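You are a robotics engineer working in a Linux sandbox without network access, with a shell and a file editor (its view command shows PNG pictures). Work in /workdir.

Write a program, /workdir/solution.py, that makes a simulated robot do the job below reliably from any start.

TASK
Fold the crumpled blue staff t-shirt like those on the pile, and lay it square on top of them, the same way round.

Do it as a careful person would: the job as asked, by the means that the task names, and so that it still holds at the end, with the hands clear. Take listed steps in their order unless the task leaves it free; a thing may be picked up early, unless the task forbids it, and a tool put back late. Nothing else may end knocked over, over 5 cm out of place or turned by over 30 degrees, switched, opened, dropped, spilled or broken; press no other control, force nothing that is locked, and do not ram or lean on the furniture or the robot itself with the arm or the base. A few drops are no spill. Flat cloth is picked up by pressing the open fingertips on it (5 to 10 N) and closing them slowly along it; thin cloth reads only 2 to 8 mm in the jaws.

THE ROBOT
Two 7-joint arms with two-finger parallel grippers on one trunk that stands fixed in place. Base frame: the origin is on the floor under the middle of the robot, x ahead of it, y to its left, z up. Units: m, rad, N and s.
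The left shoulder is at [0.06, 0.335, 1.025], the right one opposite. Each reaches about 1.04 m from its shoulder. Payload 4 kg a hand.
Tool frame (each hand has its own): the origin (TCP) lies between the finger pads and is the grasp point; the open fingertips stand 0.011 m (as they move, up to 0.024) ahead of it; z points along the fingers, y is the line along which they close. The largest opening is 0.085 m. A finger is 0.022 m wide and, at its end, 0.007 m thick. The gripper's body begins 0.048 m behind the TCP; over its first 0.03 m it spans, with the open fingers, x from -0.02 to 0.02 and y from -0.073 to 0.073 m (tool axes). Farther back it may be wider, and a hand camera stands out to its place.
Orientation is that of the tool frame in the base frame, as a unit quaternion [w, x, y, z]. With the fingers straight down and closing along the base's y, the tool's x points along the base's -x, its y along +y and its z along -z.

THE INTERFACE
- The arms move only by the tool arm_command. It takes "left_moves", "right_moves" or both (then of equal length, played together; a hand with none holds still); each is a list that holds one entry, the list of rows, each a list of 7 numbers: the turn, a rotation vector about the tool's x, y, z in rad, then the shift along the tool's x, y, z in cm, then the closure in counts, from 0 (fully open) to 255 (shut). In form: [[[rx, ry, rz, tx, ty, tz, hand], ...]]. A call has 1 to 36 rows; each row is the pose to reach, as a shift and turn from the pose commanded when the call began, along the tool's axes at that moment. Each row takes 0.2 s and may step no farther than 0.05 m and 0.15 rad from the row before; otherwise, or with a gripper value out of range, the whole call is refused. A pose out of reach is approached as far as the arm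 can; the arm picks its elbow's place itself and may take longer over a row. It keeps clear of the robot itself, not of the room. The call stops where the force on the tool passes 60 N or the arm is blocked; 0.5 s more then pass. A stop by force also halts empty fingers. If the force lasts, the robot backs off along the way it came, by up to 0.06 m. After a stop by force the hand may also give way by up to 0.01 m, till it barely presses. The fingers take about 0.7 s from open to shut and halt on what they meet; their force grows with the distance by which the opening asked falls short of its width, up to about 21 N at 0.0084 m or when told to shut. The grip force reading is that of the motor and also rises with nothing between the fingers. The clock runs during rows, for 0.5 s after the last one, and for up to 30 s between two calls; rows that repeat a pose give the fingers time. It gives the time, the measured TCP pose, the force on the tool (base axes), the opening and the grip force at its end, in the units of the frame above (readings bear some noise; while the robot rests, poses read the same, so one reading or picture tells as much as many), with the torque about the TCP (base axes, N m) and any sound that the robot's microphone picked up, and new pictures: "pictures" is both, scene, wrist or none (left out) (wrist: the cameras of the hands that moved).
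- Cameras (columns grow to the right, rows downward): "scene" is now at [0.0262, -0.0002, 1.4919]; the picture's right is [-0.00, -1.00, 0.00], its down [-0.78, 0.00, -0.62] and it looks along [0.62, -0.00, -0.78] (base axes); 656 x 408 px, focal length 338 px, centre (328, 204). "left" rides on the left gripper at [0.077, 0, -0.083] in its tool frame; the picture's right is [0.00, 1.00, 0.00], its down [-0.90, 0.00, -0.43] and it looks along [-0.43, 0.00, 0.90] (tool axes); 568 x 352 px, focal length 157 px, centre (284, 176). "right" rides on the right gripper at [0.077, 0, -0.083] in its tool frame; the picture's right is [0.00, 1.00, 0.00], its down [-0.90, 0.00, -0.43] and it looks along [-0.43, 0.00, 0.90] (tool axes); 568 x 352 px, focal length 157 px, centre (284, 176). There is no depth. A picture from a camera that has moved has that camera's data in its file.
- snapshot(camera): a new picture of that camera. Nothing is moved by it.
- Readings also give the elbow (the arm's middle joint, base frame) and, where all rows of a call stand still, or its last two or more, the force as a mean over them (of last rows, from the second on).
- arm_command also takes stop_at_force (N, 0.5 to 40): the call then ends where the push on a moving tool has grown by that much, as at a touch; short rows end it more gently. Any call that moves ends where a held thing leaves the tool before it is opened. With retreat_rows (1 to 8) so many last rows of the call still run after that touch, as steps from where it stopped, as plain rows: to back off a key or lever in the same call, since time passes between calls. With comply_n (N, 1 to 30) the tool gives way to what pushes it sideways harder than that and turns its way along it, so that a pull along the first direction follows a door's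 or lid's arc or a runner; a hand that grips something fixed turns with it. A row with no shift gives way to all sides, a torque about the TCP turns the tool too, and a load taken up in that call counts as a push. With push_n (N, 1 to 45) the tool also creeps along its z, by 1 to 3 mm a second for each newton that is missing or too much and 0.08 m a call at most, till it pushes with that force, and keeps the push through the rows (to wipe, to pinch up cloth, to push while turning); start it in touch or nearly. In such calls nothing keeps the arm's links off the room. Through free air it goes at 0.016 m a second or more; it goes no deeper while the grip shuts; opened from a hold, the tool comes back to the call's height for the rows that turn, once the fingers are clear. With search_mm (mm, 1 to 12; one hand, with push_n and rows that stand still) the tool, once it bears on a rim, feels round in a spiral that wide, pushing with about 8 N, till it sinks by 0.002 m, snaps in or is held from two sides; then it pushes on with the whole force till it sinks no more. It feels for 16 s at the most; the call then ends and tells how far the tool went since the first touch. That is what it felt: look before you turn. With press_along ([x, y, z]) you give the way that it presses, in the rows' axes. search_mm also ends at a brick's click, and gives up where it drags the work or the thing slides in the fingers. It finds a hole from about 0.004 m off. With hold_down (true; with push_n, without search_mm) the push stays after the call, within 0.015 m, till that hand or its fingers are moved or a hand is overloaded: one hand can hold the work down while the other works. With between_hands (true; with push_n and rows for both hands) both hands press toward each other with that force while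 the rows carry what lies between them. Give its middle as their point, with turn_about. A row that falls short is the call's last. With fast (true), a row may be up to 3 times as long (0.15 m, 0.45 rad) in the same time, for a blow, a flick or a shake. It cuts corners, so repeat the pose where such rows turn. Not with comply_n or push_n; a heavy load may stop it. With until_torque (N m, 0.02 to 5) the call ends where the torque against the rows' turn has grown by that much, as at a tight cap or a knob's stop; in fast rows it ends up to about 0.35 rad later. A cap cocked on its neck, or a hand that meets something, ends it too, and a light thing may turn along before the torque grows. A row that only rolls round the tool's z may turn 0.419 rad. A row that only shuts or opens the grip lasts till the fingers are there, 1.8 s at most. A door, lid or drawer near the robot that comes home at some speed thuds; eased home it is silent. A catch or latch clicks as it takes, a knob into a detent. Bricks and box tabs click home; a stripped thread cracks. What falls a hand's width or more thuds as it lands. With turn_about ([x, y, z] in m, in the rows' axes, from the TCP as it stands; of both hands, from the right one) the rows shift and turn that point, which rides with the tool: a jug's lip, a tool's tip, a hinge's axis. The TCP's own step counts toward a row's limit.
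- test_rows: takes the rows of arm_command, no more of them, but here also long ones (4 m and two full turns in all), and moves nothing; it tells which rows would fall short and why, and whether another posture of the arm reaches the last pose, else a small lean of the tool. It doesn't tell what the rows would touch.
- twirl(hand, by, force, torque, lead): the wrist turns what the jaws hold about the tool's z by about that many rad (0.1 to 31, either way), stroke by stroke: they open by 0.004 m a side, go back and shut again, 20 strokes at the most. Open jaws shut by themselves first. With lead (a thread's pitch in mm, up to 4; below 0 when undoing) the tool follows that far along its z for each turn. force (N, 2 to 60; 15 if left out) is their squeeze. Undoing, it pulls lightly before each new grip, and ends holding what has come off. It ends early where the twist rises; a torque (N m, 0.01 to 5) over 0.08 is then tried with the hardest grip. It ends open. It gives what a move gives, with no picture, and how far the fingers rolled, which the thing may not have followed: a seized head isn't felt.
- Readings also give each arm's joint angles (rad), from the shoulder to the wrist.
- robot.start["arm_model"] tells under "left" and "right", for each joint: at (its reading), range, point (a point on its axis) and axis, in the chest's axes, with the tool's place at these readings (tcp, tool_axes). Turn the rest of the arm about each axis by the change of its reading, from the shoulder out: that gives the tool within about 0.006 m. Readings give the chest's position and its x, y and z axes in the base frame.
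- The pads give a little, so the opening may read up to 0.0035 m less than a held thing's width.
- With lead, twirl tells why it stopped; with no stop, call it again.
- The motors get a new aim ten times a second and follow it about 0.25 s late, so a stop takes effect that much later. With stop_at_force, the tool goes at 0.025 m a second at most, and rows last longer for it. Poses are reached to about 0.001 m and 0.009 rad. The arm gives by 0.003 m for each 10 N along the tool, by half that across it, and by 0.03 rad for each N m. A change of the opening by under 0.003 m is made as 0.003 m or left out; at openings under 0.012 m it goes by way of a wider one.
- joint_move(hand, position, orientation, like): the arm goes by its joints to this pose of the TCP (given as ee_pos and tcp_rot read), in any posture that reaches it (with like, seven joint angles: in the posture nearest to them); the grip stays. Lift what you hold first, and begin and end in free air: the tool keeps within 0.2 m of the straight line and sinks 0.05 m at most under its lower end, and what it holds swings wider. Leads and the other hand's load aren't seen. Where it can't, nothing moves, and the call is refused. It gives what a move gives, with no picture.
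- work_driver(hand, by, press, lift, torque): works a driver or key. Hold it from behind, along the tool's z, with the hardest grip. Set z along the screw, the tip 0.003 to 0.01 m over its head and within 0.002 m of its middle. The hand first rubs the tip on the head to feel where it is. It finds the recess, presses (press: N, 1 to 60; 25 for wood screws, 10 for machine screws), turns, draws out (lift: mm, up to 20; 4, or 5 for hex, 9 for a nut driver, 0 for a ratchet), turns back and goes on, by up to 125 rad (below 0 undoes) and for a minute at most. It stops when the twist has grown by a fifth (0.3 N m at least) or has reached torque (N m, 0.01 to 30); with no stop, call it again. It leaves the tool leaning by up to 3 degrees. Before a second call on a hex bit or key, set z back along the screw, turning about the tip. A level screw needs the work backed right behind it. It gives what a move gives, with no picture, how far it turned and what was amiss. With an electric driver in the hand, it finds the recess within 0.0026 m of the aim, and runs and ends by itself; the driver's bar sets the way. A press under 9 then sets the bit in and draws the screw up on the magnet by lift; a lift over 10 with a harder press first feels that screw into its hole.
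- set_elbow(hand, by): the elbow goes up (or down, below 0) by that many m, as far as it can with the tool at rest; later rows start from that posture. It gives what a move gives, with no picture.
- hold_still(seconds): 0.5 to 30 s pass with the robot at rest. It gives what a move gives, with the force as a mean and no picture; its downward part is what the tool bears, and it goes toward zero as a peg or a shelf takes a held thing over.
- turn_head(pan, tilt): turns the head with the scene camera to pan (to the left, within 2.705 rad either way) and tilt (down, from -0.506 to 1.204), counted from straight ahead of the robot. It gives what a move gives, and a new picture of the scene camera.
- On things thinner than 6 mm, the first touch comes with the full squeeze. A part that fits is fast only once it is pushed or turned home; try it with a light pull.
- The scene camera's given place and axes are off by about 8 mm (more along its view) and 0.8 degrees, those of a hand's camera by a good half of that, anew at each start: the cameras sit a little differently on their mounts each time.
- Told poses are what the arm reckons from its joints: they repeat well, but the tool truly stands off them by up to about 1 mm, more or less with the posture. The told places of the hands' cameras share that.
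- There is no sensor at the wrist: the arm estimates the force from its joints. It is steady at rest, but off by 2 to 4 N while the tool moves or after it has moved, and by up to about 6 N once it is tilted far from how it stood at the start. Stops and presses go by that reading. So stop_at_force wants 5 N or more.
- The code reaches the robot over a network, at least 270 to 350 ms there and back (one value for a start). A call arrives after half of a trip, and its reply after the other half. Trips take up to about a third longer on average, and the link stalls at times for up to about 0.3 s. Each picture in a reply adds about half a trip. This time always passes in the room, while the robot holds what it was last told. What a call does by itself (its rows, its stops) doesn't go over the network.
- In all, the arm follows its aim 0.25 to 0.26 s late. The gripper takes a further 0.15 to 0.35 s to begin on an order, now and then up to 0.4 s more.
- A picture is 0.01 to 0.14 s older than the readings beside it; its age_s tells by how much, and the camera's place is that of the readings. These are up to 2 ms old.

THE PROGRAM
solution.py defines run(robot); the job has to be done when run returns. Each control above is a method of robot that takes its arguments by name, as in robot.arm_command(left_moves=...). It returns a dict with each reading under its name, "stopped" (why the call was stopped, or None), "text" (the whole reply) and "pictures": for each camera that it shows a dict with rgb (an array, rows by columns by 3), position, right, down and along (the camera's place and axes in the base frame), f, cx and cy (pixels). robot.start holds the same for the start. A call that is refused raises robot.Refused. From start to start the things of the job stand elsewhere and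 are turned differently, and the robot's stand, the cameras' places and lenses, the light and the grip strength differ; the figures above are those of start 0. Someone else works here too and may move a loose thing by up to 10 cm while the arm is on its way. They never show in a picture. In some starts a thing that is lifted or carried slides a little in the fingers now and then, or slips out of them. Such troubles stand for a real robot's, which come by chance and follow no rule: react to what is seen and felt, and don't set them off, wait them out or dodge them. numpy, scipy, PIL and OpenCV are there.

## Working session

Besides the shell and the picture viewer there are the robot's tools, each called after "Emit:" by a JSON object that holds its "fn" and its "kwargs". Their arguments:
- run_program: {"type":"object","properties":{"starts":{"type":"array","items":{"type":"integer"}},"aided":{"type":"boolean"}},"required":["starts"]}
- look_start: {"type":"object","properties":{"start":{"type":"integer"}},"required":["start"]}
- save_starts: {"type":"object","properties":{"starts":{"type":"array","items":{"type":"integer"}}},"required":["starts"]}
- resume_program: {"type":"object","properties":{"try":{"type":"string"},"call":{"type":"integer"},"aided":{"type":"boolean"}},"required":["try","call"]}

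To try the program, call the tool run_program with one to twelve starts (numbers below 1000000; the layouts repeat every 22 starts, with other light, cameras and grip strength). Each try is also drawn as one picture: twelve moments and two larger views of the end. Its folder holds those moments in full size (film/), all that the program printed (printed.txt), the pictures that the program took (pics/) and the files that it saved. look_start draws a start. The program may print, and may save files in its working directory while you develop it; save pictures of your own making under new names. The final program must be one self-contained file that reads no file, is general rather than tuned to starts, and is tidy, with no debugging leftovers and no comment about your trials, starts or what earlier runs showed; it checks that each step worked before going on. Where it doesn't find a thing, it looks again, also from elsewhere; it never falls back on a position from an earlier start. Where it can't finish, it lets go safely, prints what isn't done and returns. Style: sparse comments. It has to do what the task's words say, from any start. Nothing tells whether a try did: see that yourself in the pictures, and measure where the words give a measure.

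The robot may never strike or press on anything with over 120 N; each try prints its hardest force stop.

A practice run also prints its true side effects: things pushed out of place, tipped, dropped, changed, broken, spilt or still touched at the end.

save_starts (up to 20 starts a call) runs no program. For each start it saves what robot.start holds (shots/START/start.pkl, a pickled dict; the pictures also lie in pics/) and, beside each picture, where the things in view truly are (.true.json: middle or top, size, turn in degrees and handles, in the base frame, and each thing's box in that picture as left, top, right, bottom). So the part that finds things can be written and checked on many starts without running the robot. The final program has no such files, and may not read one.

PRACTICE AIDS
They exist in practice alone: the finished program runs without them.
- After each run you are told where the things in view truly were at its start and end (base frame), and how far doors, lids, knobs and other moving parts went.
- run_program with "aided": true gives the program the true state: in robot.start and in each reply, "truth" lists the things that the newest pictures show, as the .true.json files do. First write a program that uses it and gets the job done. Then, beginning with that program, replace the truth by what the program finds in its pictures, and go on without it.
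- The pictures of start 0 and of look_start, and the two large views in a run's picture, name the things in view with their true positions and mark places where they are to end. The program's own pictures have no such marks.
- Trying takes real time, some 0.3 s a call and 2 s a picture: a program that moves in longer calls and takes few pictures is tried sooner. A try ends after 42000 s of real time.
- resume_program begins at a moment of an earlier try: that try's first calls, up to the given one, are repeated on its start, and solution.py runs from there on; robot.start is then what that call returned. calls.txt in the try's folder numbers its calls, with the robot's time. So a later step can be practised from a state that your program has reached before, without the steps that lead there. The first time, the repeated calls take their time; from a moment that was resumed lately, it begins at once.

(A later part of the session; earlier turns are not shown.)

```bash
cd /workdir/src; cat p4_job.py
```

```text
# ---------------------------------------------------------------- seeing the workplace

PARK = {"left": (0.48, 0.62), "right": (0.42, -0.68)}
PANS = (-0.05, -0.4, 0.3)


class Mishap(Exception):
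    """A step went wrong, so that the shirt has to be spread anew."""


class Moved(Exception):
    """Something no longer lies where it was seen."""


class Watcher(Rig):
    """Knows the table and the pile, and looks at the shirt."""

    def look(self, first=None):
        """Takes the hands out of sight, after the given legs, and reads a new picture."""
        first = first or {h: [dict(z=max(self.at[h][2], self.table + 0.14))] for h in HANDS}
        self.move({h: first[h] + [dict(xy=PARK[h], z=1.05, lean=(0, 0))] for h in HANDS}, "scene")
        self.see(self.read["pictures"]["scene"])

    def see(self, picture):
        self.view = View("scene", picture, self.mounts["scene"])
        self.top = self.view.top(self.table + 0.005)
        self.cloth, self.white, self.bare = segment(self.top)

    def search(self, find, what):
        """What find gives for the present picture, else for pictures with the head turned."""
        found = find()
        for pan in PANS[1:] + PANS[:1] if found is None else ():
            self.see(self.robot.turn_head(pan=pan, tilt=0.9)["pictures"]["scene"])
            found = find()
            if found is not None:
                break
        if found is None:
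            raise Mishap(what + " is not to be seen")
        return found

    def differs(self, picture):
        """Whether a picture, in which the arms may hide things, shows cloth where the clear one has none."""
        cloth = segment(View("scene", picture, self.mounts["scene"]).top(self.table + 0.005))[0]
        return area(grown(cloth & WORKPLACE & self.bare & ~grown(self.cloth, 0.01), -0.003)) > 0.001

    def survey(self):
        """Matches the cameras to each other and finds the table and the pile."""
        for _ in range(3):
            before, views = self.robot.turn_head(pan=PANS[0], tilt=0.9)["pictures"]["scene"], []
            for yaw in (0, PI):
                self.move({h: [dict(xy=xy, z=1.04, yaw=SIDE[h] * yaw, grip=0)]
                           for h, xy in zip(HANDS, ((0.64, 0.16), (0.66, -0.42)))}, "wrist")
                views += [View(h, self.read["pictures"][h]) for h in HANDS]
            self.move({h: [dict(xy=PARK[h], z=1.05, yaw=SIDE[h] * PI / 2)] for h in HANDS}, "scene")
            views.append(View("scene", self.read["pictures"]["scene"]))
            spots, self.mounts = adjust(views, common_height(views[-1], views[1]))
            self.table = np.percentile(spots[:, 2], 10) - 0.003
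            self.see(views[-1].picture)
            if not self.differs(before):
                break
        self.feel_table()
        self.see(views[-1].picture)
        self.find_edges(View("left", views[0].picture, self.mounts["left"]))
        self.print_z = self.table + 0.035
        self.find_pile()
        on_print = (abs(self.pile.local(spots[:, :2]) + [PILE_PRINT_DROP, 0]) < [0.05, 0.1]).all(1)
        if on_print.sum() >= 4:
            self.print_z = np.median(spots[on_print, 2])
        self.pile_top = self.table + 0.039

    def feel_table(self):
        room = np.minimum(ndi.distance_transform_edt(self.bare & WORKPLACE) * CELL, 0.06)
        spot = MAP.reshape(-1, 2)[np.argmax(room - 0.1 * np.linalg.norm(MAP - (0.68, 0.35), axis=2))]
        self.move({"left": [dict(xy=spot, z=self.table + 0.12, grip=SHUT), dict(z=self.table + 0.035, pace=0.03)]})
        if self.move({"left": [dict(z=self.table - 0.03, pace=0.005)]}, stop_at_force=6):
            self.table = self.measured("left")[0][2] - 0.007

    def find_edges(self, above):
        """The table's near and left edges. Its near face, which the head sees, is hidden from above."""
        table = largest(grown(grown(self.bare | self.cloth, 0.01), -0.01))
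        cloth, _, bare = segment(above.top(self.table))
        middle = table & (abs(MAP[..., 0] - 0.78) < 0.15)
        self.left_edge = np.median(np.where(middle, MAP[..., 1], -1).max(1)[middle.any(1)])
        middle = largest(table & grown(grown(bare | cloth, 0.01), -0.01)) & (abs(MAP[..., 1] - 0.15) < 0.25)
        self.near_edge = np.median(np.where(middle, MAP[..., 0], 2).min(0)[middle.any(0)])

    def marks(self, z):
        top = self.view.top(z)
        cloth, white, _ = segment(top)
        return prints(top, white & WORKPLACE), cloth

    def find_pile(self):
        def find():
            marks, cloth = self.marks(self.print_z)
            piles = [m.shifted([PILE_PRINT_DROP, 0]) for m in marks]
            beside = [sample(cloth, p.at(rim(box(FOLDED + 0.09))[0])).mean() for p in piles]
            return piles[np.argmin(beside)] if piles and min(beside) < 0.35 else None
        self.pile = self.search(find, "the pile")

    def pile_cover(self):
        """What the pile hides in the top view."""
        foot, eye = self.pile.at(box(FOLDED + 0.01)), self.view.position
        top = eye[:2] + (foot - eye[:2]) * (eye[2] - self.table) / (eye[2] - self.pile_top)
        return filled(cv2.convexHull(np.vstack([foot, top]).astype(np.float32))[:, 0])

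    def shirt(self):
        def find():
            mask = largest(self.cloth & WORKPLACE & ~self.pile_cover())
            return mask if area(mask) > 0.01 else None
        return self.search(find, "the shirt")

    def mark(self, z, near):
        """The shirt's print at height z, within a hand's breadth or two of a place."""
        def find():
            marks = [m for m in self.marks(z)[0] if np.linalg.norm(m.origin - near) < 0.14]
            return min(marks, key=lambda m: np.linalg.norm(m.origin - near), default=None)
        return self.search(find, "the shirt's print").shifted([0, 0.004])

    def on_table(self, spot):
        clear = (abs(self.pile.local(spot)) > FOLDED / 2 + 0.045).any()
        return clear and spot[0] > self.near_edge + 0.022 and spot[1] < self.left_edge - 0.022


# ---------------------------------------------------------------- handling cloth

# By number of layers: closure to begin with, push (N) and least opening of a good pinch.
PINCH = {1: (130, 6, 0.0015), 2: (80, 10, 0.0052)}
HELD = 0.001


class Handler(Watcher):
    """Pinches, lifts and lays cloth. A line is a pose whose x runs from the right hand to the left one."""

    def grab(self, spots, yaws, z, layers=1):
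        opening, push, least = PINCH[layers]
        close = len(spots) == 2 and np.linalg.norm(spots["left"] - spots["right"]) < 0.3
        leans = {h: level_lean(h, np.r_[spots[h], z + 0.01], yaws[h], 0.3 * close) for h in spots}
        if any(lean is None for lean in leans.values()):
            raise Mishap("the cloth is out of reach")
        self.move({h: [dict(xy=spots[h], z=z + 0.1, yaw=yaws[h], lean=leans[h], grip=opening)] for h in spots}, "scene")
        if self.differs(self.read["pictures"]["scene"]):
            raise Moved
        hands = list(spots)
        for again in range(3):
            self.move({h: [dict(z=z + 0.012 + 0.008 * np.linalg.norm(leans[h]), pace=0.03)] for h in hands})
            self.move({h: [dict(grip=SHUT, rows=2)] for h in hands}, push_n=push + 2 * again)
            hands = [h for h in hands if self.gap(h) < least]
            if not hands:
                return
            self.move({h: [dict(by=(0, 0, 0.004), grip=opening), dict(z=z + 0.04, grip=opening - 25 * (again + 1))] for h in hands})
        raise Mishap("the cloth could not be pinched")

    def holds(self, h):
        return self.at[h][4] == SHUT and self.gap(h) > HELD

    def carry(self, ways):
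        why = self.move(ways)
        if why or not all(map(self.holds, ways)):
            raise Mishap(why or "the shirt slipped from the fingers")

    def line(self):
        """The line between the hands, and half their spacing."""
        left, right = (self.at[h][:2] for h in HANDS)
        return Pose((left + right) / 2, bearing(left - right)), np.linalg.norm(left - right) / 2

    def lift(self, goal, y, z, leans=None):
        """Raises the cloth and turns it, till the hands are at the goal line's y."""
        (now, half), z0 = self.line(), self.at["left"][2] + 0.025
        turn, end = wrapped(goal.angle - now.angle), goal.at([0, y])
        ways = {h: [dict(by=(0, 0, 0.025))] for h in HANDS}
        for h in HANDS:
            lean = self.at[h][5:]
            for f in (1 / 3, 2 / 3, 1):
                line = Pose(now.origin + f * (end - now.origin), now.angle + f * turn)
                ways[h].append(dict(xy=line.at([SIDE[h] * half, 0]), z=z0 + f * (z - z0), yaw=self.at[h][3] + f * turn,
                                    lean=lean + f * ((leans or {}).get(h, 0) - lean) if leans is not None else lean))
        self.carry(ways)

    def stretch(self, most):
        along = np.r_[self.line()[0].axes[0], 0]
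        self.move({h: [dict(by=SIDE[h] * most * along, pace=0.005)] for h in HANDS}, stop_at_force=5)
        if not all(map(self.holds, HANDS)):
            raise Mishap("the shirt slipped from the fingers")

    def lay(self, goal, path, leans=None):
        """Draws the hanging cloth through points (y, z) of the goal line, lets go and looks."""
        half = self.last_half = self.line()[1] - 0.002
        ways = {h: [dict(xy=goal.at([SIDE[h] * half, y]), z=z) for y, z in path] for h in HANDS}
        for h in HANDS:
            ways[h][-1]["pace"] = 0.03
            if h in (leans or {}):
                ways[h][-2]["lean"] = leans[h]
        self.carry(ways)
        onward = np.sign(path[-1][0] - path[-2][0])
        self.look({h: [dict(grip=130), dict(by=np.r_[[0.01 * SIDE[h], 0.025 * onward] @ goal.axes, 0.012]), dict(by=(0, 0, 0.1))]
                   for h in HANDS})

    def free_span(self):
        """The stretch of table left of the pile."""
        return self.pile.at(box(FOLDED))[:, 1].max(), self.left_edge

    def drag_out(self, h):
        """Lays what one hand holds out in a row across the table."""
        right, left = self.free_span()
        start, end = (right + 0.14, left - 0.12) if h == "left" else (min(left - 0.12, 0.33), right + 0.12)
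        x = self.near_edge + 0.2
        self.move({h: [dict(by=(0, 0, 0.03)), dict(xy=(x, start), z=self.table + 0.58, yaw=SIDE[h] * PI, lean=(0, 0)),
                       dict(xy=(x, end), z=self.table + 0.05)]})
        self.move({h: [dict(grip=60), dict(by=(0, 0.03 * SIDE[h], 0.02)), dict(by=(0, 0, 0.1))]})

    def slide_pile(self, goal):
        """Pushes the pile sideways by its lower edge, with the open fingertips."""
        way = self.pile.local(goal)[1]
        toward = np.sign(way) * self.pile.axes[1]
        touch = self.pile.origin - toward * (FOLDED[1] / 2 + 0.011)
        self.move({"right": [dict(xy=touch - 0.04 * toward, z=self.pile_top + 0.08, yaw=self.pile.angle - PI / 2, grip=0,
                                  lean=0.4 * toward * (way < 0))]}, "scene")
        if self.differs(self.read["pictures"]["scene"]):
            raise Moved
        if not self.move({"right": [dict(z=self.table + 0.03, pace=0.02), dict(z=self.table + 0.006, pace=0.01)]}):
            self.move({"right": [dict(xy=touch + abs(way) * toward, pace=0.02)]})
        self.look({"left": [{}, {}], "right": [dict(by=np.r_[-0.025 * toward, 0.005]), dict(z=self.pile_top + 0.1)]})


# ---------------------------------------------------------------- the job

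CROSS_FOLD = 0.323
SIDE_FOLD = 0.134
FROM_FOLD = (0.025, 0.285)
OVERRUN = 0.03
BOTH_REACH = -0.255


class Job(Handler):

    def insist(self, step):
        """Runs a step, and again after a new look if something was moved meanwhile."""
        for _ in range(4):
            try:
                return step()
            except Moved:
                self.look()
        raise Mishap("things keep moving")

    def spread(self):
        """Lifts and lays the shirt till it lies flat, print up, across the table; gives its pose."""
        self.tried = []
        for _ in range(9):
            pose = self.insist(self.spread_once)
            if pose:
                return pose
        raise Mishap("the shirt would not lie flat")

    def spread_once(self):
        self.find_pile()
        mask = self.shirt()
        pose, edge = fit_shirt(mask), Edge(mask)
        face_up = area(self.white & mask) > 0.0015
        if face_up and self.lies_flat(pose, edge, mask) and self.cross_spots(pose):
            return pose
        middle, z = np.mean(self.free_span()), self.table
        side = self.side_spots(pose, edge, mask) if area(mask) > 0.2 else None
        hold = side or self.corner_spots(mask)
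        try:
            self.grab(*hold, z)
        except Mishap:
            self.tried += [(spot,) for h, spot in hold[0].items() if not self.holds(h)]
            return self.recover()
        if len(hold[0]) == 1:
            return self.recover()
        if side:
            middle += 0.03 * np.sign(pose.local(hold[0]["right"])[0] - pose.local(hold[0]["left"])[0])
        if side and face_up and pose.local(self.line()[0].origin)[1] * np.sin(pose.angle) > 0:
            goal = Pose((self.near_edge + 0.05, middle), PI / 2)
            self.lift(goal, -0.45, z + 0.545, {})
            self.stretch(0.04)
            self.lay(goal, [(-0.51, z + 0.53), (-0.495, z + 0.48), (-0.055, z + 0.055), (0, z + 0.016)])
        else:
            run = 0.44 if side else 0.5
            goal = Pose((self.near_edge + run, middle), PI / 2)
            self.lift(goal, run - 0.09, z + 0.53, {})
            self.stretch(0.04 if side else 0.39 - self.line()[1])
            self.lay(goal, [(run + 0.03, z + 0.48), (run + 0.02, z + 0.38), (0.25, z + 0.17), (0.03, z + 0.055), (0, z + 0.025)])
        self.tried = [tuple(goal.at([s * self.last_half, 0]) for s in (1, -1))]

    def lies_flat(self, pose, edge, mask):
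        model = rim(SHIRT)
        x, y = model[0].T
        fits = edge.matches(model, pose, 0.016)
        body = filled(pose.at([(-0.11, -0.19), (-0.11, 0.19), (0.015 - LENGTH, 0.19), (0.015 - LENGTH, -0.19)]))
        return (fits[(x > -0.1) & (abs(y) < 0.15)].mean() > 0.7 and fits[(x < 0.005 - LENGTH) & (abs(y) < 0.19)].mean() > 0.85
                and mask[body].mean() > 0.985 and abs(np.cos(pose.angle)) < 0.35)

    def side_spots(self, pose, edge, mask):
        """Two spots along one side of a shirt that lies roughly open, with their yaws."""
        model, choices, inner = rim(SHIRT), [], grown(mask, -0.008)
        if edge.matches(model, pose, 0.016).mean() < 0.38:
            return None

        def spot(local):
            near = part(model, np.linalg.norm(model[0] - local, axis=1) < 0.17)
            there = edge.snap(near, pose)
            good = edge.matches(near, there).mean() > 0.55 and abs(wrapped(there.angle - pose.angle)) < 0.5
            return there.at(local) if good and sample(inner, [there.at(local)])[0] and self.on_table(there.at(local)) else None

        for s in (1, -1):
            uppers = [(spot((-0.098, 0.222 * s)), 1), (spot((-0.29, 0.218 * s)), 0)]
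            lowers = [(spot((0.02 - LENGTH, 0.212 * s)), 0.5), (spot((0.12 - LENGTH, 0.213 * s)), 0)]
            for (a, p), (b, q) in itertools.product(uppers, lowers):
                if a is not None and b is not None and np.linalg.norm(a - b) > 0.25:
                    choices.append((a, b, p + q - (a + b)[0]))
        return self.best_hold(choices)

    def corner_spots(self, mask):
        """Two corners with most of the cloth to one side of them, else one, with their yaws."""
        found = [(p, merit) for p, merit in corners(self.top, mask) if self.on_table(p)
                 and not any(len(t) == 1 and np.linalg.norm(p - t[0]) < 0.03 for t in self.tried)]
        cloth, choices = MAP[mask][::7], []
        for (a, p), (b, q) in itertools.combinations(found, 2):
            apart = np.linalg.norm(a - b)
            share = (Pose(a, bearing(b - a)).local(cloth)[:, 1] > 0).mean()
            repeat = any(len(t) == 2 and cKDTree(t).query([a, b])[0].max() < 0.1 for t in self.tried)
            if apart > 0.22:
                choices.append((a, b, p + q - 3 * min(share, 1 - share) - 2 * (a + b)[0] - 6 * max(0.32 - apart, 0) - 3 * repeat))
        hold = self.best_hold(choices)
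        for p, _ in sorted(found, key=lambda c: -c[1]) if hold is None else ():
            h = HANDS[int(p[1] < 0.05)]
            yaw = self.pinch_yaw(h, p, SIDE[h] * PI / 2)
            if yaw is not None:
                return {h: p}, {h: yaw}
        if hold is None:
            raise Mishap("no corner of the shirt is within reach")
        return hold

    def pinch_yaw(self, h, spot, best):
        """The yaw nearest to the best one with which a hand can pinch at a spot."""
        yaws = [best + SIDE[h] * off for off in sorted(np.arange(0, 3.2, 0.2), key=lambda off: np.sin(off) + 0.03 * off)]
        return next((yaw for yaw in yaws if -0.3 < SIDE[h] * yaw < 5.2 and level_lean(h, np.r_[spot, self.table + 0.01], yaw) is not None), None)

    def best_hold(self, choices):
        """The best of the pairs (spot, spot, merit) that the hands can take without crossing."""
        for a, b, _ in sorted(choices, key=lambda c: -c[2]):
            for spots in (dict(zip(HANDS, pair)) for pair in sorted([(a, b), (b, a)], key=lambda pair: -pair[0][1])):
                angle = bearing(spots["left"] - spots["right"])
                yaws = {h: self.pinch_yaw(h, spots[h], angle - PI * (h == "right")) for h in HANDS}
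                if angle > 0 and None not in yaws.values():
                    return spots, yaws
        return None

    def cross_spots(self, pose):
        """Where the hands take the cross fold: the left one on the far side."""
        near, far = sorted((pose.at([CROSS_FOLD - LENGTH, s * 0.198]) for s in (1, -1)), key=lambda p: p[0])
        angle = bearing(far - near)
        spots, yaws = {"left": far, "right": near}, {"left": angle + PI, "right": angle - PI}
        good = all(self.on_table(spots[h]) and level_lean(h, np.r_[spots[h], self.table + 0.01], yaws[h]) is not None for h in HANDS)
        return (spots, yaws) if good else None

    def fold_across(self, pose):
        """Tucks the hem's half under the collar's half."""
        self.grab(*self.cross_spots(pose), self.table)
        way, z = np.sign(pose.angle), self.table
        goal = Pose((self.near_edge + 0.225, -0.01 if way > 0 else 0.38), 0)
        self.lift(goal, way * 0.47, z + 0.385, {})
        self.stretch(0.02)
        self.lay(goal, [(way * y, z + h) for y, h in ((0.47, 0.37), (0.33, 0.295), (0.05, 0.045), (0, 0.016))])
        self.expected = goal.at([0, way * 0.12])

    def fetch_pile(self):
        for _ in range(3):
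            self.find_pile()
            if abs(self.pile.origin[1] - BOTH_REACH) < 0.02:
                return
            home = self.home or self.pile
            self.slide_pile((self.pile.origin[0], BOTH_REACH))
            self.home = home
        raise Mishap("the pile would not slide")

    def take_side(self, mark, across, z, far_hand):
        """Pinches both layers of the cross-folded shirt on a line along it."""
        near_hand = HANDS[far_hand == "left"]
        spots = {h: mark.at([d - self.fold_drop, across]) for h, d in zip((near_hand, far_hand), FROM_FOLD)}
        self.grab(spots, {h: SIDE[h] * ((SIDE[h] * (mark.angle + PI)) % (2 * PI)) for h in HANDS}, z, 2)

    def measure_fold(self):
        """The print of the cross-folded shirt; notes how far below it the fold lies."""
        mark = self.mark(self.table + 0.005, self.expected)
        depth = np.arange(0.05, 0.25, 0.001)
        inside = sample(self.shirt(), mark.at(np.stack(np.meshgrid(-depth, np.linspace(-0.1, 0.1, 9)), -1)))
        self.fold_drop = depth[0] + 0.001 * np.median(inside.sum(1))
        if abs(PRINT_DROP + self.fold_drop - (LENGTH - CROSS_FOLD)) > 0.03:
            raise Mishap("the cross fold is out of place")
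        return mark

    def turn_collar_away(self):
        """Lifts the shirt by its left side, which smooths the right one, and lays it as the pile lies."""
        mark = self.measure_fold()
        if mark.angle < 0:
            return
        self.take_side(mark, SIDE_FOLD, self.table, "left")
        goal, z = Pose((self.near_edge + 0.18, 0.33), 0), self.table
        self.lift(goal, -0.47, z + 0.52, {"right": np.array([0.3, 0.3])})
        self.stretch(0.012)
        self.lay(goal, [(-0.47, z + 0.49), (-0.055, z + 0.06), (0, z + 0.02)], {"right": (0.3, 0)})
        self.expected = goal.at([-0.02, -0.11])

    def lay_on_pile(self):
        """Lifts the shirt by its right fold line and lays it on the pile, with the right side under it."""
        mark = self.measure_fold()
        self.take_side(mark, -SIDE_FOLD, self.table, "right")
        fold = -(PRINT_DROP + self.fold_drop) / 2
        goal, z = Pose(self.pile.at([fold + np.mean(FROM_FOLD), OVERRUN - SIDE_FOLD - 0.006]), self.pile.angle + PI), self.pile_top
        self.lift(goal, -0.48, z + 0.48, {"left": np.array([0.3, -0.3])})
        self.stretch(0.012)
        self.covered = True
        self.lay(goal, [(-0.47, z + 0.45), (-0.055, z + 0.06), (0, z + 0.022)], {"left": (0.3, -0.4)})
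        self.expected = self.pile.at([fold + self.fold_drop, 0])

    def fold_left_side(self):
        mark = self.mark(self.pile_top + 0.006, self.expected)
        across = min(SIDE_FOLD, FOLDED[1] / 2 - 0.033 - self.pile.local(mark.origin)[1])
        self.take_side(mark, across, self.pile_top, "right")
        goal, z = Pose(mark.at([np.mean(FROM_FOLD) - self.fold_drop, across]), mark.angle + PI), self.pile_top
        self.lift(goal, 0.2, z + 0.23, {"left": np.array([0.3, -0.4])})
        self.stretch(0.012)
        self.lay(goal, [(0.2, z + 0.21), (0.04, z + 0.055), (-0.025, z + 0.022)], {"left": (0.3, 0)})

    def return_pile(self):
        for _ in range(3):
            if self.home is None or abs(self.pile.local(self.home.origin)[1]) < 0.012:
                return
            if self.covered:
                before = self.mark(self.pile_top + 0.008, self.pile.origin)
            self.slide_pile(self.home.origin)
            if self.covered:
                after = self.mark(self.pile_top + 0.008, self.home.origin)
                self.pile = Pose(after.at(before.local(self.pile.origin)), self.pile.angle + after.angle - before.angle)
            else:
                self.find_pile()

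    def recover(self):
        """Puts down what is still held, clear of the pile."""
        keep = next((h for h in HANDS if self.holds(h)), None)
        self.move({h: [dict(grip=60), dict(z=max(self.at[h][2], self.pile_top + 0.1)), dict(xy=PARK[h], z=1.05, lean=(0, 0))]
                   for h in HANDS if h != keep})
        if keep:
            self.drag_out(keep)
        self.look()

    def fold(self):
        self.fold_across(self.spread())
        for step in (self.fetch_pile, self.turn_collar_away, self.lay_on_pile, self.fold_left_side, self.return_pile):
            self.insist(step)


def run(robot):
    job = Job(robot)
    job.home, job.covered = None, False
    job.survey()
    job.look()
    job.fold()
```

```bash
cd /workdir/src; cat dev_tail.py build.sh replay.py t_mock.py; ls ../runs ../dev
```

```text
# ================= DEV
import time as _time, pickle as _pickle
np.set_printoptions(suppress=True, precision=3, linewidth=220)
_T0 = _time.time()
DEV_PICS = True
def _truth(self, piles=False):
    s = ''
    for t in self.read.get('truth', []):
        if 'staff' in t['name']:
            s += '\n      ' + ' '.join(f'{k}={v}'.replace(' ', '') for k, v in t.items() if k not in ('name', 'box', 'centre'))
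        elif piles and 'folded' in t['name']:
            s += f"\n      pile {t['centre']} {t['yaw']}"
    return s
_move = Rig.move
def _logged(self, ways, pictures='none', **o):
    import sys
    name = sys._getframe(1).f_code.co_name
    if name == 'carry': name = sys._getframe(2).f_code.co_name
    if DEV_PICS and pictures == 'none' and name in ('stretch', 'lay'): pictures = 'scene'
    why = _move(self, ways, pictures, **o)
    s = f"[{name}] t={self.read['clock']:.1f} real={_time.time() - _T0:.0f} {(why or '')[:90]}"
    for h in ways:
        p = self.measured(h)[0]
        s += f" | {h[0]} {p} e={1000 * np.linalg.norm(p - self.at[h][:3]):.0f} F={np.round(self.read[h + '_force'], 0)} g={1000 * self.gap(h):.1f}"
    txt = self.read.get('text', '')
    if 'short' in txt[:400] or 'sound' in txt or 'thud' in txt: s += '\n      TEXT ' + ' '.join(l for l in txt.split('\n') if any(w in l for w in ('short', 'sound', 'thud')))[:300]
    print(s + (_truth(self, True) if name in ('look',) else ''), flush=True)
    return why
Rig.move = _logged
def _wrap(name):
    f = getattr(Job, name)
    def g(self, *a, **k):
        r = f(self, *a, **k)
        show = lambda v: (v.origin, round(np.degrees(v.angle), 1)) if isinstance(v, Pose) else v
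        print('  ==', name, show(r), {'find_pile': lambda: show(self.pile), 'measure_fold': lambda: self.fold_drop,
              'survey': lambda: (self.table, self.print_z, self.near_edge, self.left_edge)}.get(name, lambda: '')(), flush=True)
        return r
    setattr(Job, name, g)
for _n in ('survey', 'find_pile', 'mark', 'measure_fold', 'lies_flat', 'side_spots', 'corner_spots', 'differs', 'spread'):
    _wrap(_n)
_look = Watcher.look
def _look2(self, *a):
    _look(self, *a)
    keep = {k: v for k, v in self.__dict__.items() if k in ('mounts', 'table', 'print_z', 'pile_top', 'near_edge', 'left_edge', 'pile', 'home', 'covered', 'expected', 'fold_drop', 'tried', 'at', 'aim')}
    keep = {k: (('pose', v.origin, v.angle) if isinstance(v, Pose) else v) for k, v in keep.items()}
    _pickle.dump(keep, open(f"state_{self.read['clock']:.1f}.pkl", 'wb'))
Watcher.look = _look2
def restore(robot, blob):
    job = Job(robot)
    for k, v in _pickle.loads(blob).items():
        if k in ('at', 'aim'): continue
        setattr(job, k, Pose(*v[1:]) if isinstance(v, tuple) and len(v) == 3 and isinstance(v[0], str) else v)
    return job
#!/bin/bash
# build.sh [dev [extra.py]]
cd /workdir/src
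cat p0_head.py p1_view.py p2_shapes.py p3_rig.py p4_job.py > /workdir/solution.py
[ "$1" = dev ] && cat dev_tail.py $2 >> /workdir/solution.py
python3 -m py_compile /workdir/solution.py
"""replay.py run:pic,pic ... : what the spreading step decides on saved pictures"""
import sys,glob,os,pickle; sys.path.insert(0,'/workdir/dev')
from vis import load, Image
src=''.join(open(f'/workdir/src/{f}.py').read() for f in ('p0_head','p1_view','p2_shapes','p3_rig','p4_job'))
exec(src)
np.set_printoptions(suppress=True,precision=3,linewidth=200)
def job_of(run):
    j=Job.__new__(Job)
    fs=sorted(glob.glob(run+'/**/state_*.pkl',recursive=True),key=lambda f:float(f.split('state_')[-1][:-4]))
    if fs:
        for k,v in pickle.load(open(fs[0],'rb')).items():
            setattr(j,k,Pose(*v[1:]) if isinstance(v,tuple) and len(v)==3 and isinstance(v[0],str) else v)
    else:
        s=int(run.split('start')[-1]); j.mounts=pickle.load(open('/workdir/src/cal.pkl','rb'))[s][1]
        j.table,j.print_z,j.pile_top,j.near_edge,j.left_edge=0.74,0.775,0.779,0.48,0.508; j.pile=Pose((0.71,-0.504),0.02)
    j.tried=[]; return j
if __name__=='__main__':
    ims=[]
    for a in sys.argv[1:]:
        r,ps=a.split(':'); run=glob.glob(f'/workdir/runs/{r}*')[0]; j=job_of(run)
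        for p in ps.split(','):
            j.see(load(f'{run}/pics/{int(p):03d}_scene.png')); m=j.shirt(); pose=fit_shirt(m); e=Edge(m); model=rim(SHIRT); ok=e.matches(model,pose,0.016)
            side=j.side_spots(pose,e,m) if area(m)>0.2 else None
            try: hold=side or j.corner_spots(m)
            except Mishap: hold=({},{})
            flat=j.lies_flat(pose,e,m)
            txt=f"{r} {p} fit={ok.mean():.2f} A={area(m):.2f} w={1e4*area(j.white&m):.0f} {'FLAT' if flat else ''} {'side' if side else 'corner'}"
            print(txt,pose.origin,round(np.degrees(pose.angle)),hold[0])
            im=j.top.clip(0,255).astype(np.uint8); C=lambda q:tuple(np.round(cells(q)).astype(int).tolist())
            for q,k in zip(pose.at(model[0]),ok): cv2.circle(im,C(q),0,(0,255,0) if k else (255,0,0),-1)
            for h,q in hold[0].items(): cv2.circle(im,C(q),4,(255,255,0) if h=='left' else (255,0,255),2)
            im=np.ascontiguousarray(im[65:400,230:660][::-1,::-1]); cv2.putText(im,txt,(3,12),0,0.42,(255,255,0),1); ims.append(im)
    while len(ims)%4: ims.append(ims[0]*0)
    Image.fromarray(np.vstack([np.hstack(ims[i:i+4]) for i in range(0,len(ims),4)])).save('/workdir/pics/t.png')
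"""Dry run on saved pictures: checks the code paths and the rows' limits."""
import sys,pickle,os; sys.path.insert(0,'/workdir/dev'); sys.path.insert(0,'/workdir')
from vis import load
from mock import Mock
import numpy as np
os.makedirs('/tmp/mock',exist_ok=True); os.chdir('/tmp/mock')
import solution as S
S.DEV_PICS=False
s=int(sys.argv[1]); R='/workdir/runs/'
class M(Mock):
    def __init__(m,i):
        super().__init__(i); m.w=0; m.scene=load(f'{R}018_start{i}/pics/006_scene.png'); m.next=[R+f+'.png' for f in ('017_start3/pics/014_scene','flat')]; m.r['stopped']=None; m.r.pop('truth')
    def arm_command(m,**k):
        r=super().arm_command(**k); r['stopped']=None; r['pictures']={'scene':m.scene}
        if k.get('pictures')=='wrist':
            r['pictures']={h:load(f'{R}018_start{s}/pics/00{2+m.w%2}_{h}.png') for h in ('left','right')}; m.w+=1
        return r
    def turn_head(m,**k): return dict(m.r,pictures={'scene':load(f'{R}018_start{s}/pics/001_scene.png')})
m=M(s); job=S.Job(m); job.home,job.covered=None,False
job.survey(); job.tried=[]
if len(sys.argv)>2:
    job.spread_once()
    for f in ('017_start3/pics/014_scene','017_start0/pics/014_scene','006_start0/pics/013_scene','007_start0/pics/027_scene'):
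        print('#########',f); m.scene=load(R+f+'.png'); job.see(m.scene); job.tried=[]; job.spread_once()
    S.PINCH[2]=(80,10,0.001)
    job.fold_across(S.Pose([0.71,0.49],np.pi/2)); job.fold_drop=0.135
    job.slide_pile((0.71,-0.255)); job.pile=S.Pose([0.71,-0.255],0.02)
    job.measure_fold=lambda:S.Pose([0.69,0.11],np.pi/2); job.turn_collar_away()
    job.measure_fold=lambda:S.Pose([0.63,0.22],0.02); job.lay_on_pile()
    job.mark=lambda z,n:S.Pose([0.665,-0.255],0.02); job.fold_left_side(); job.slide_pile((0.71,-0.5))
else:
    job.corner_spots(job.shirt())
../dev:
base.py
chain.py
chain2.py
chain3.py
chain4.py
chain5.py
e1.py
e10.py
e11.py
e12.py
e13.py
e14.py
e2.py
e3.py
e4.py
e5.py
e6.py
e7.py
e8.py
e9.py
lg.py
mock.py
mont.py
show.py
sw.py
tops.py
vis.py

../runs:
002_start1
003_start0
004_start0
005_start0
005_start1
005_start2
006_start0
006_start1
007_start0
008_start0
009_start0
010_start0
011_start0
012_start0
013_start0
014_start0
015_start0
016_start0
017_start0
017_start3
018_start0
018_start1
018_start11
018_start13
018_start2
018_start3
018_start4
018_start5
018_start6
018_start7
018_start8
018_start9
019_start1
019_start6
```

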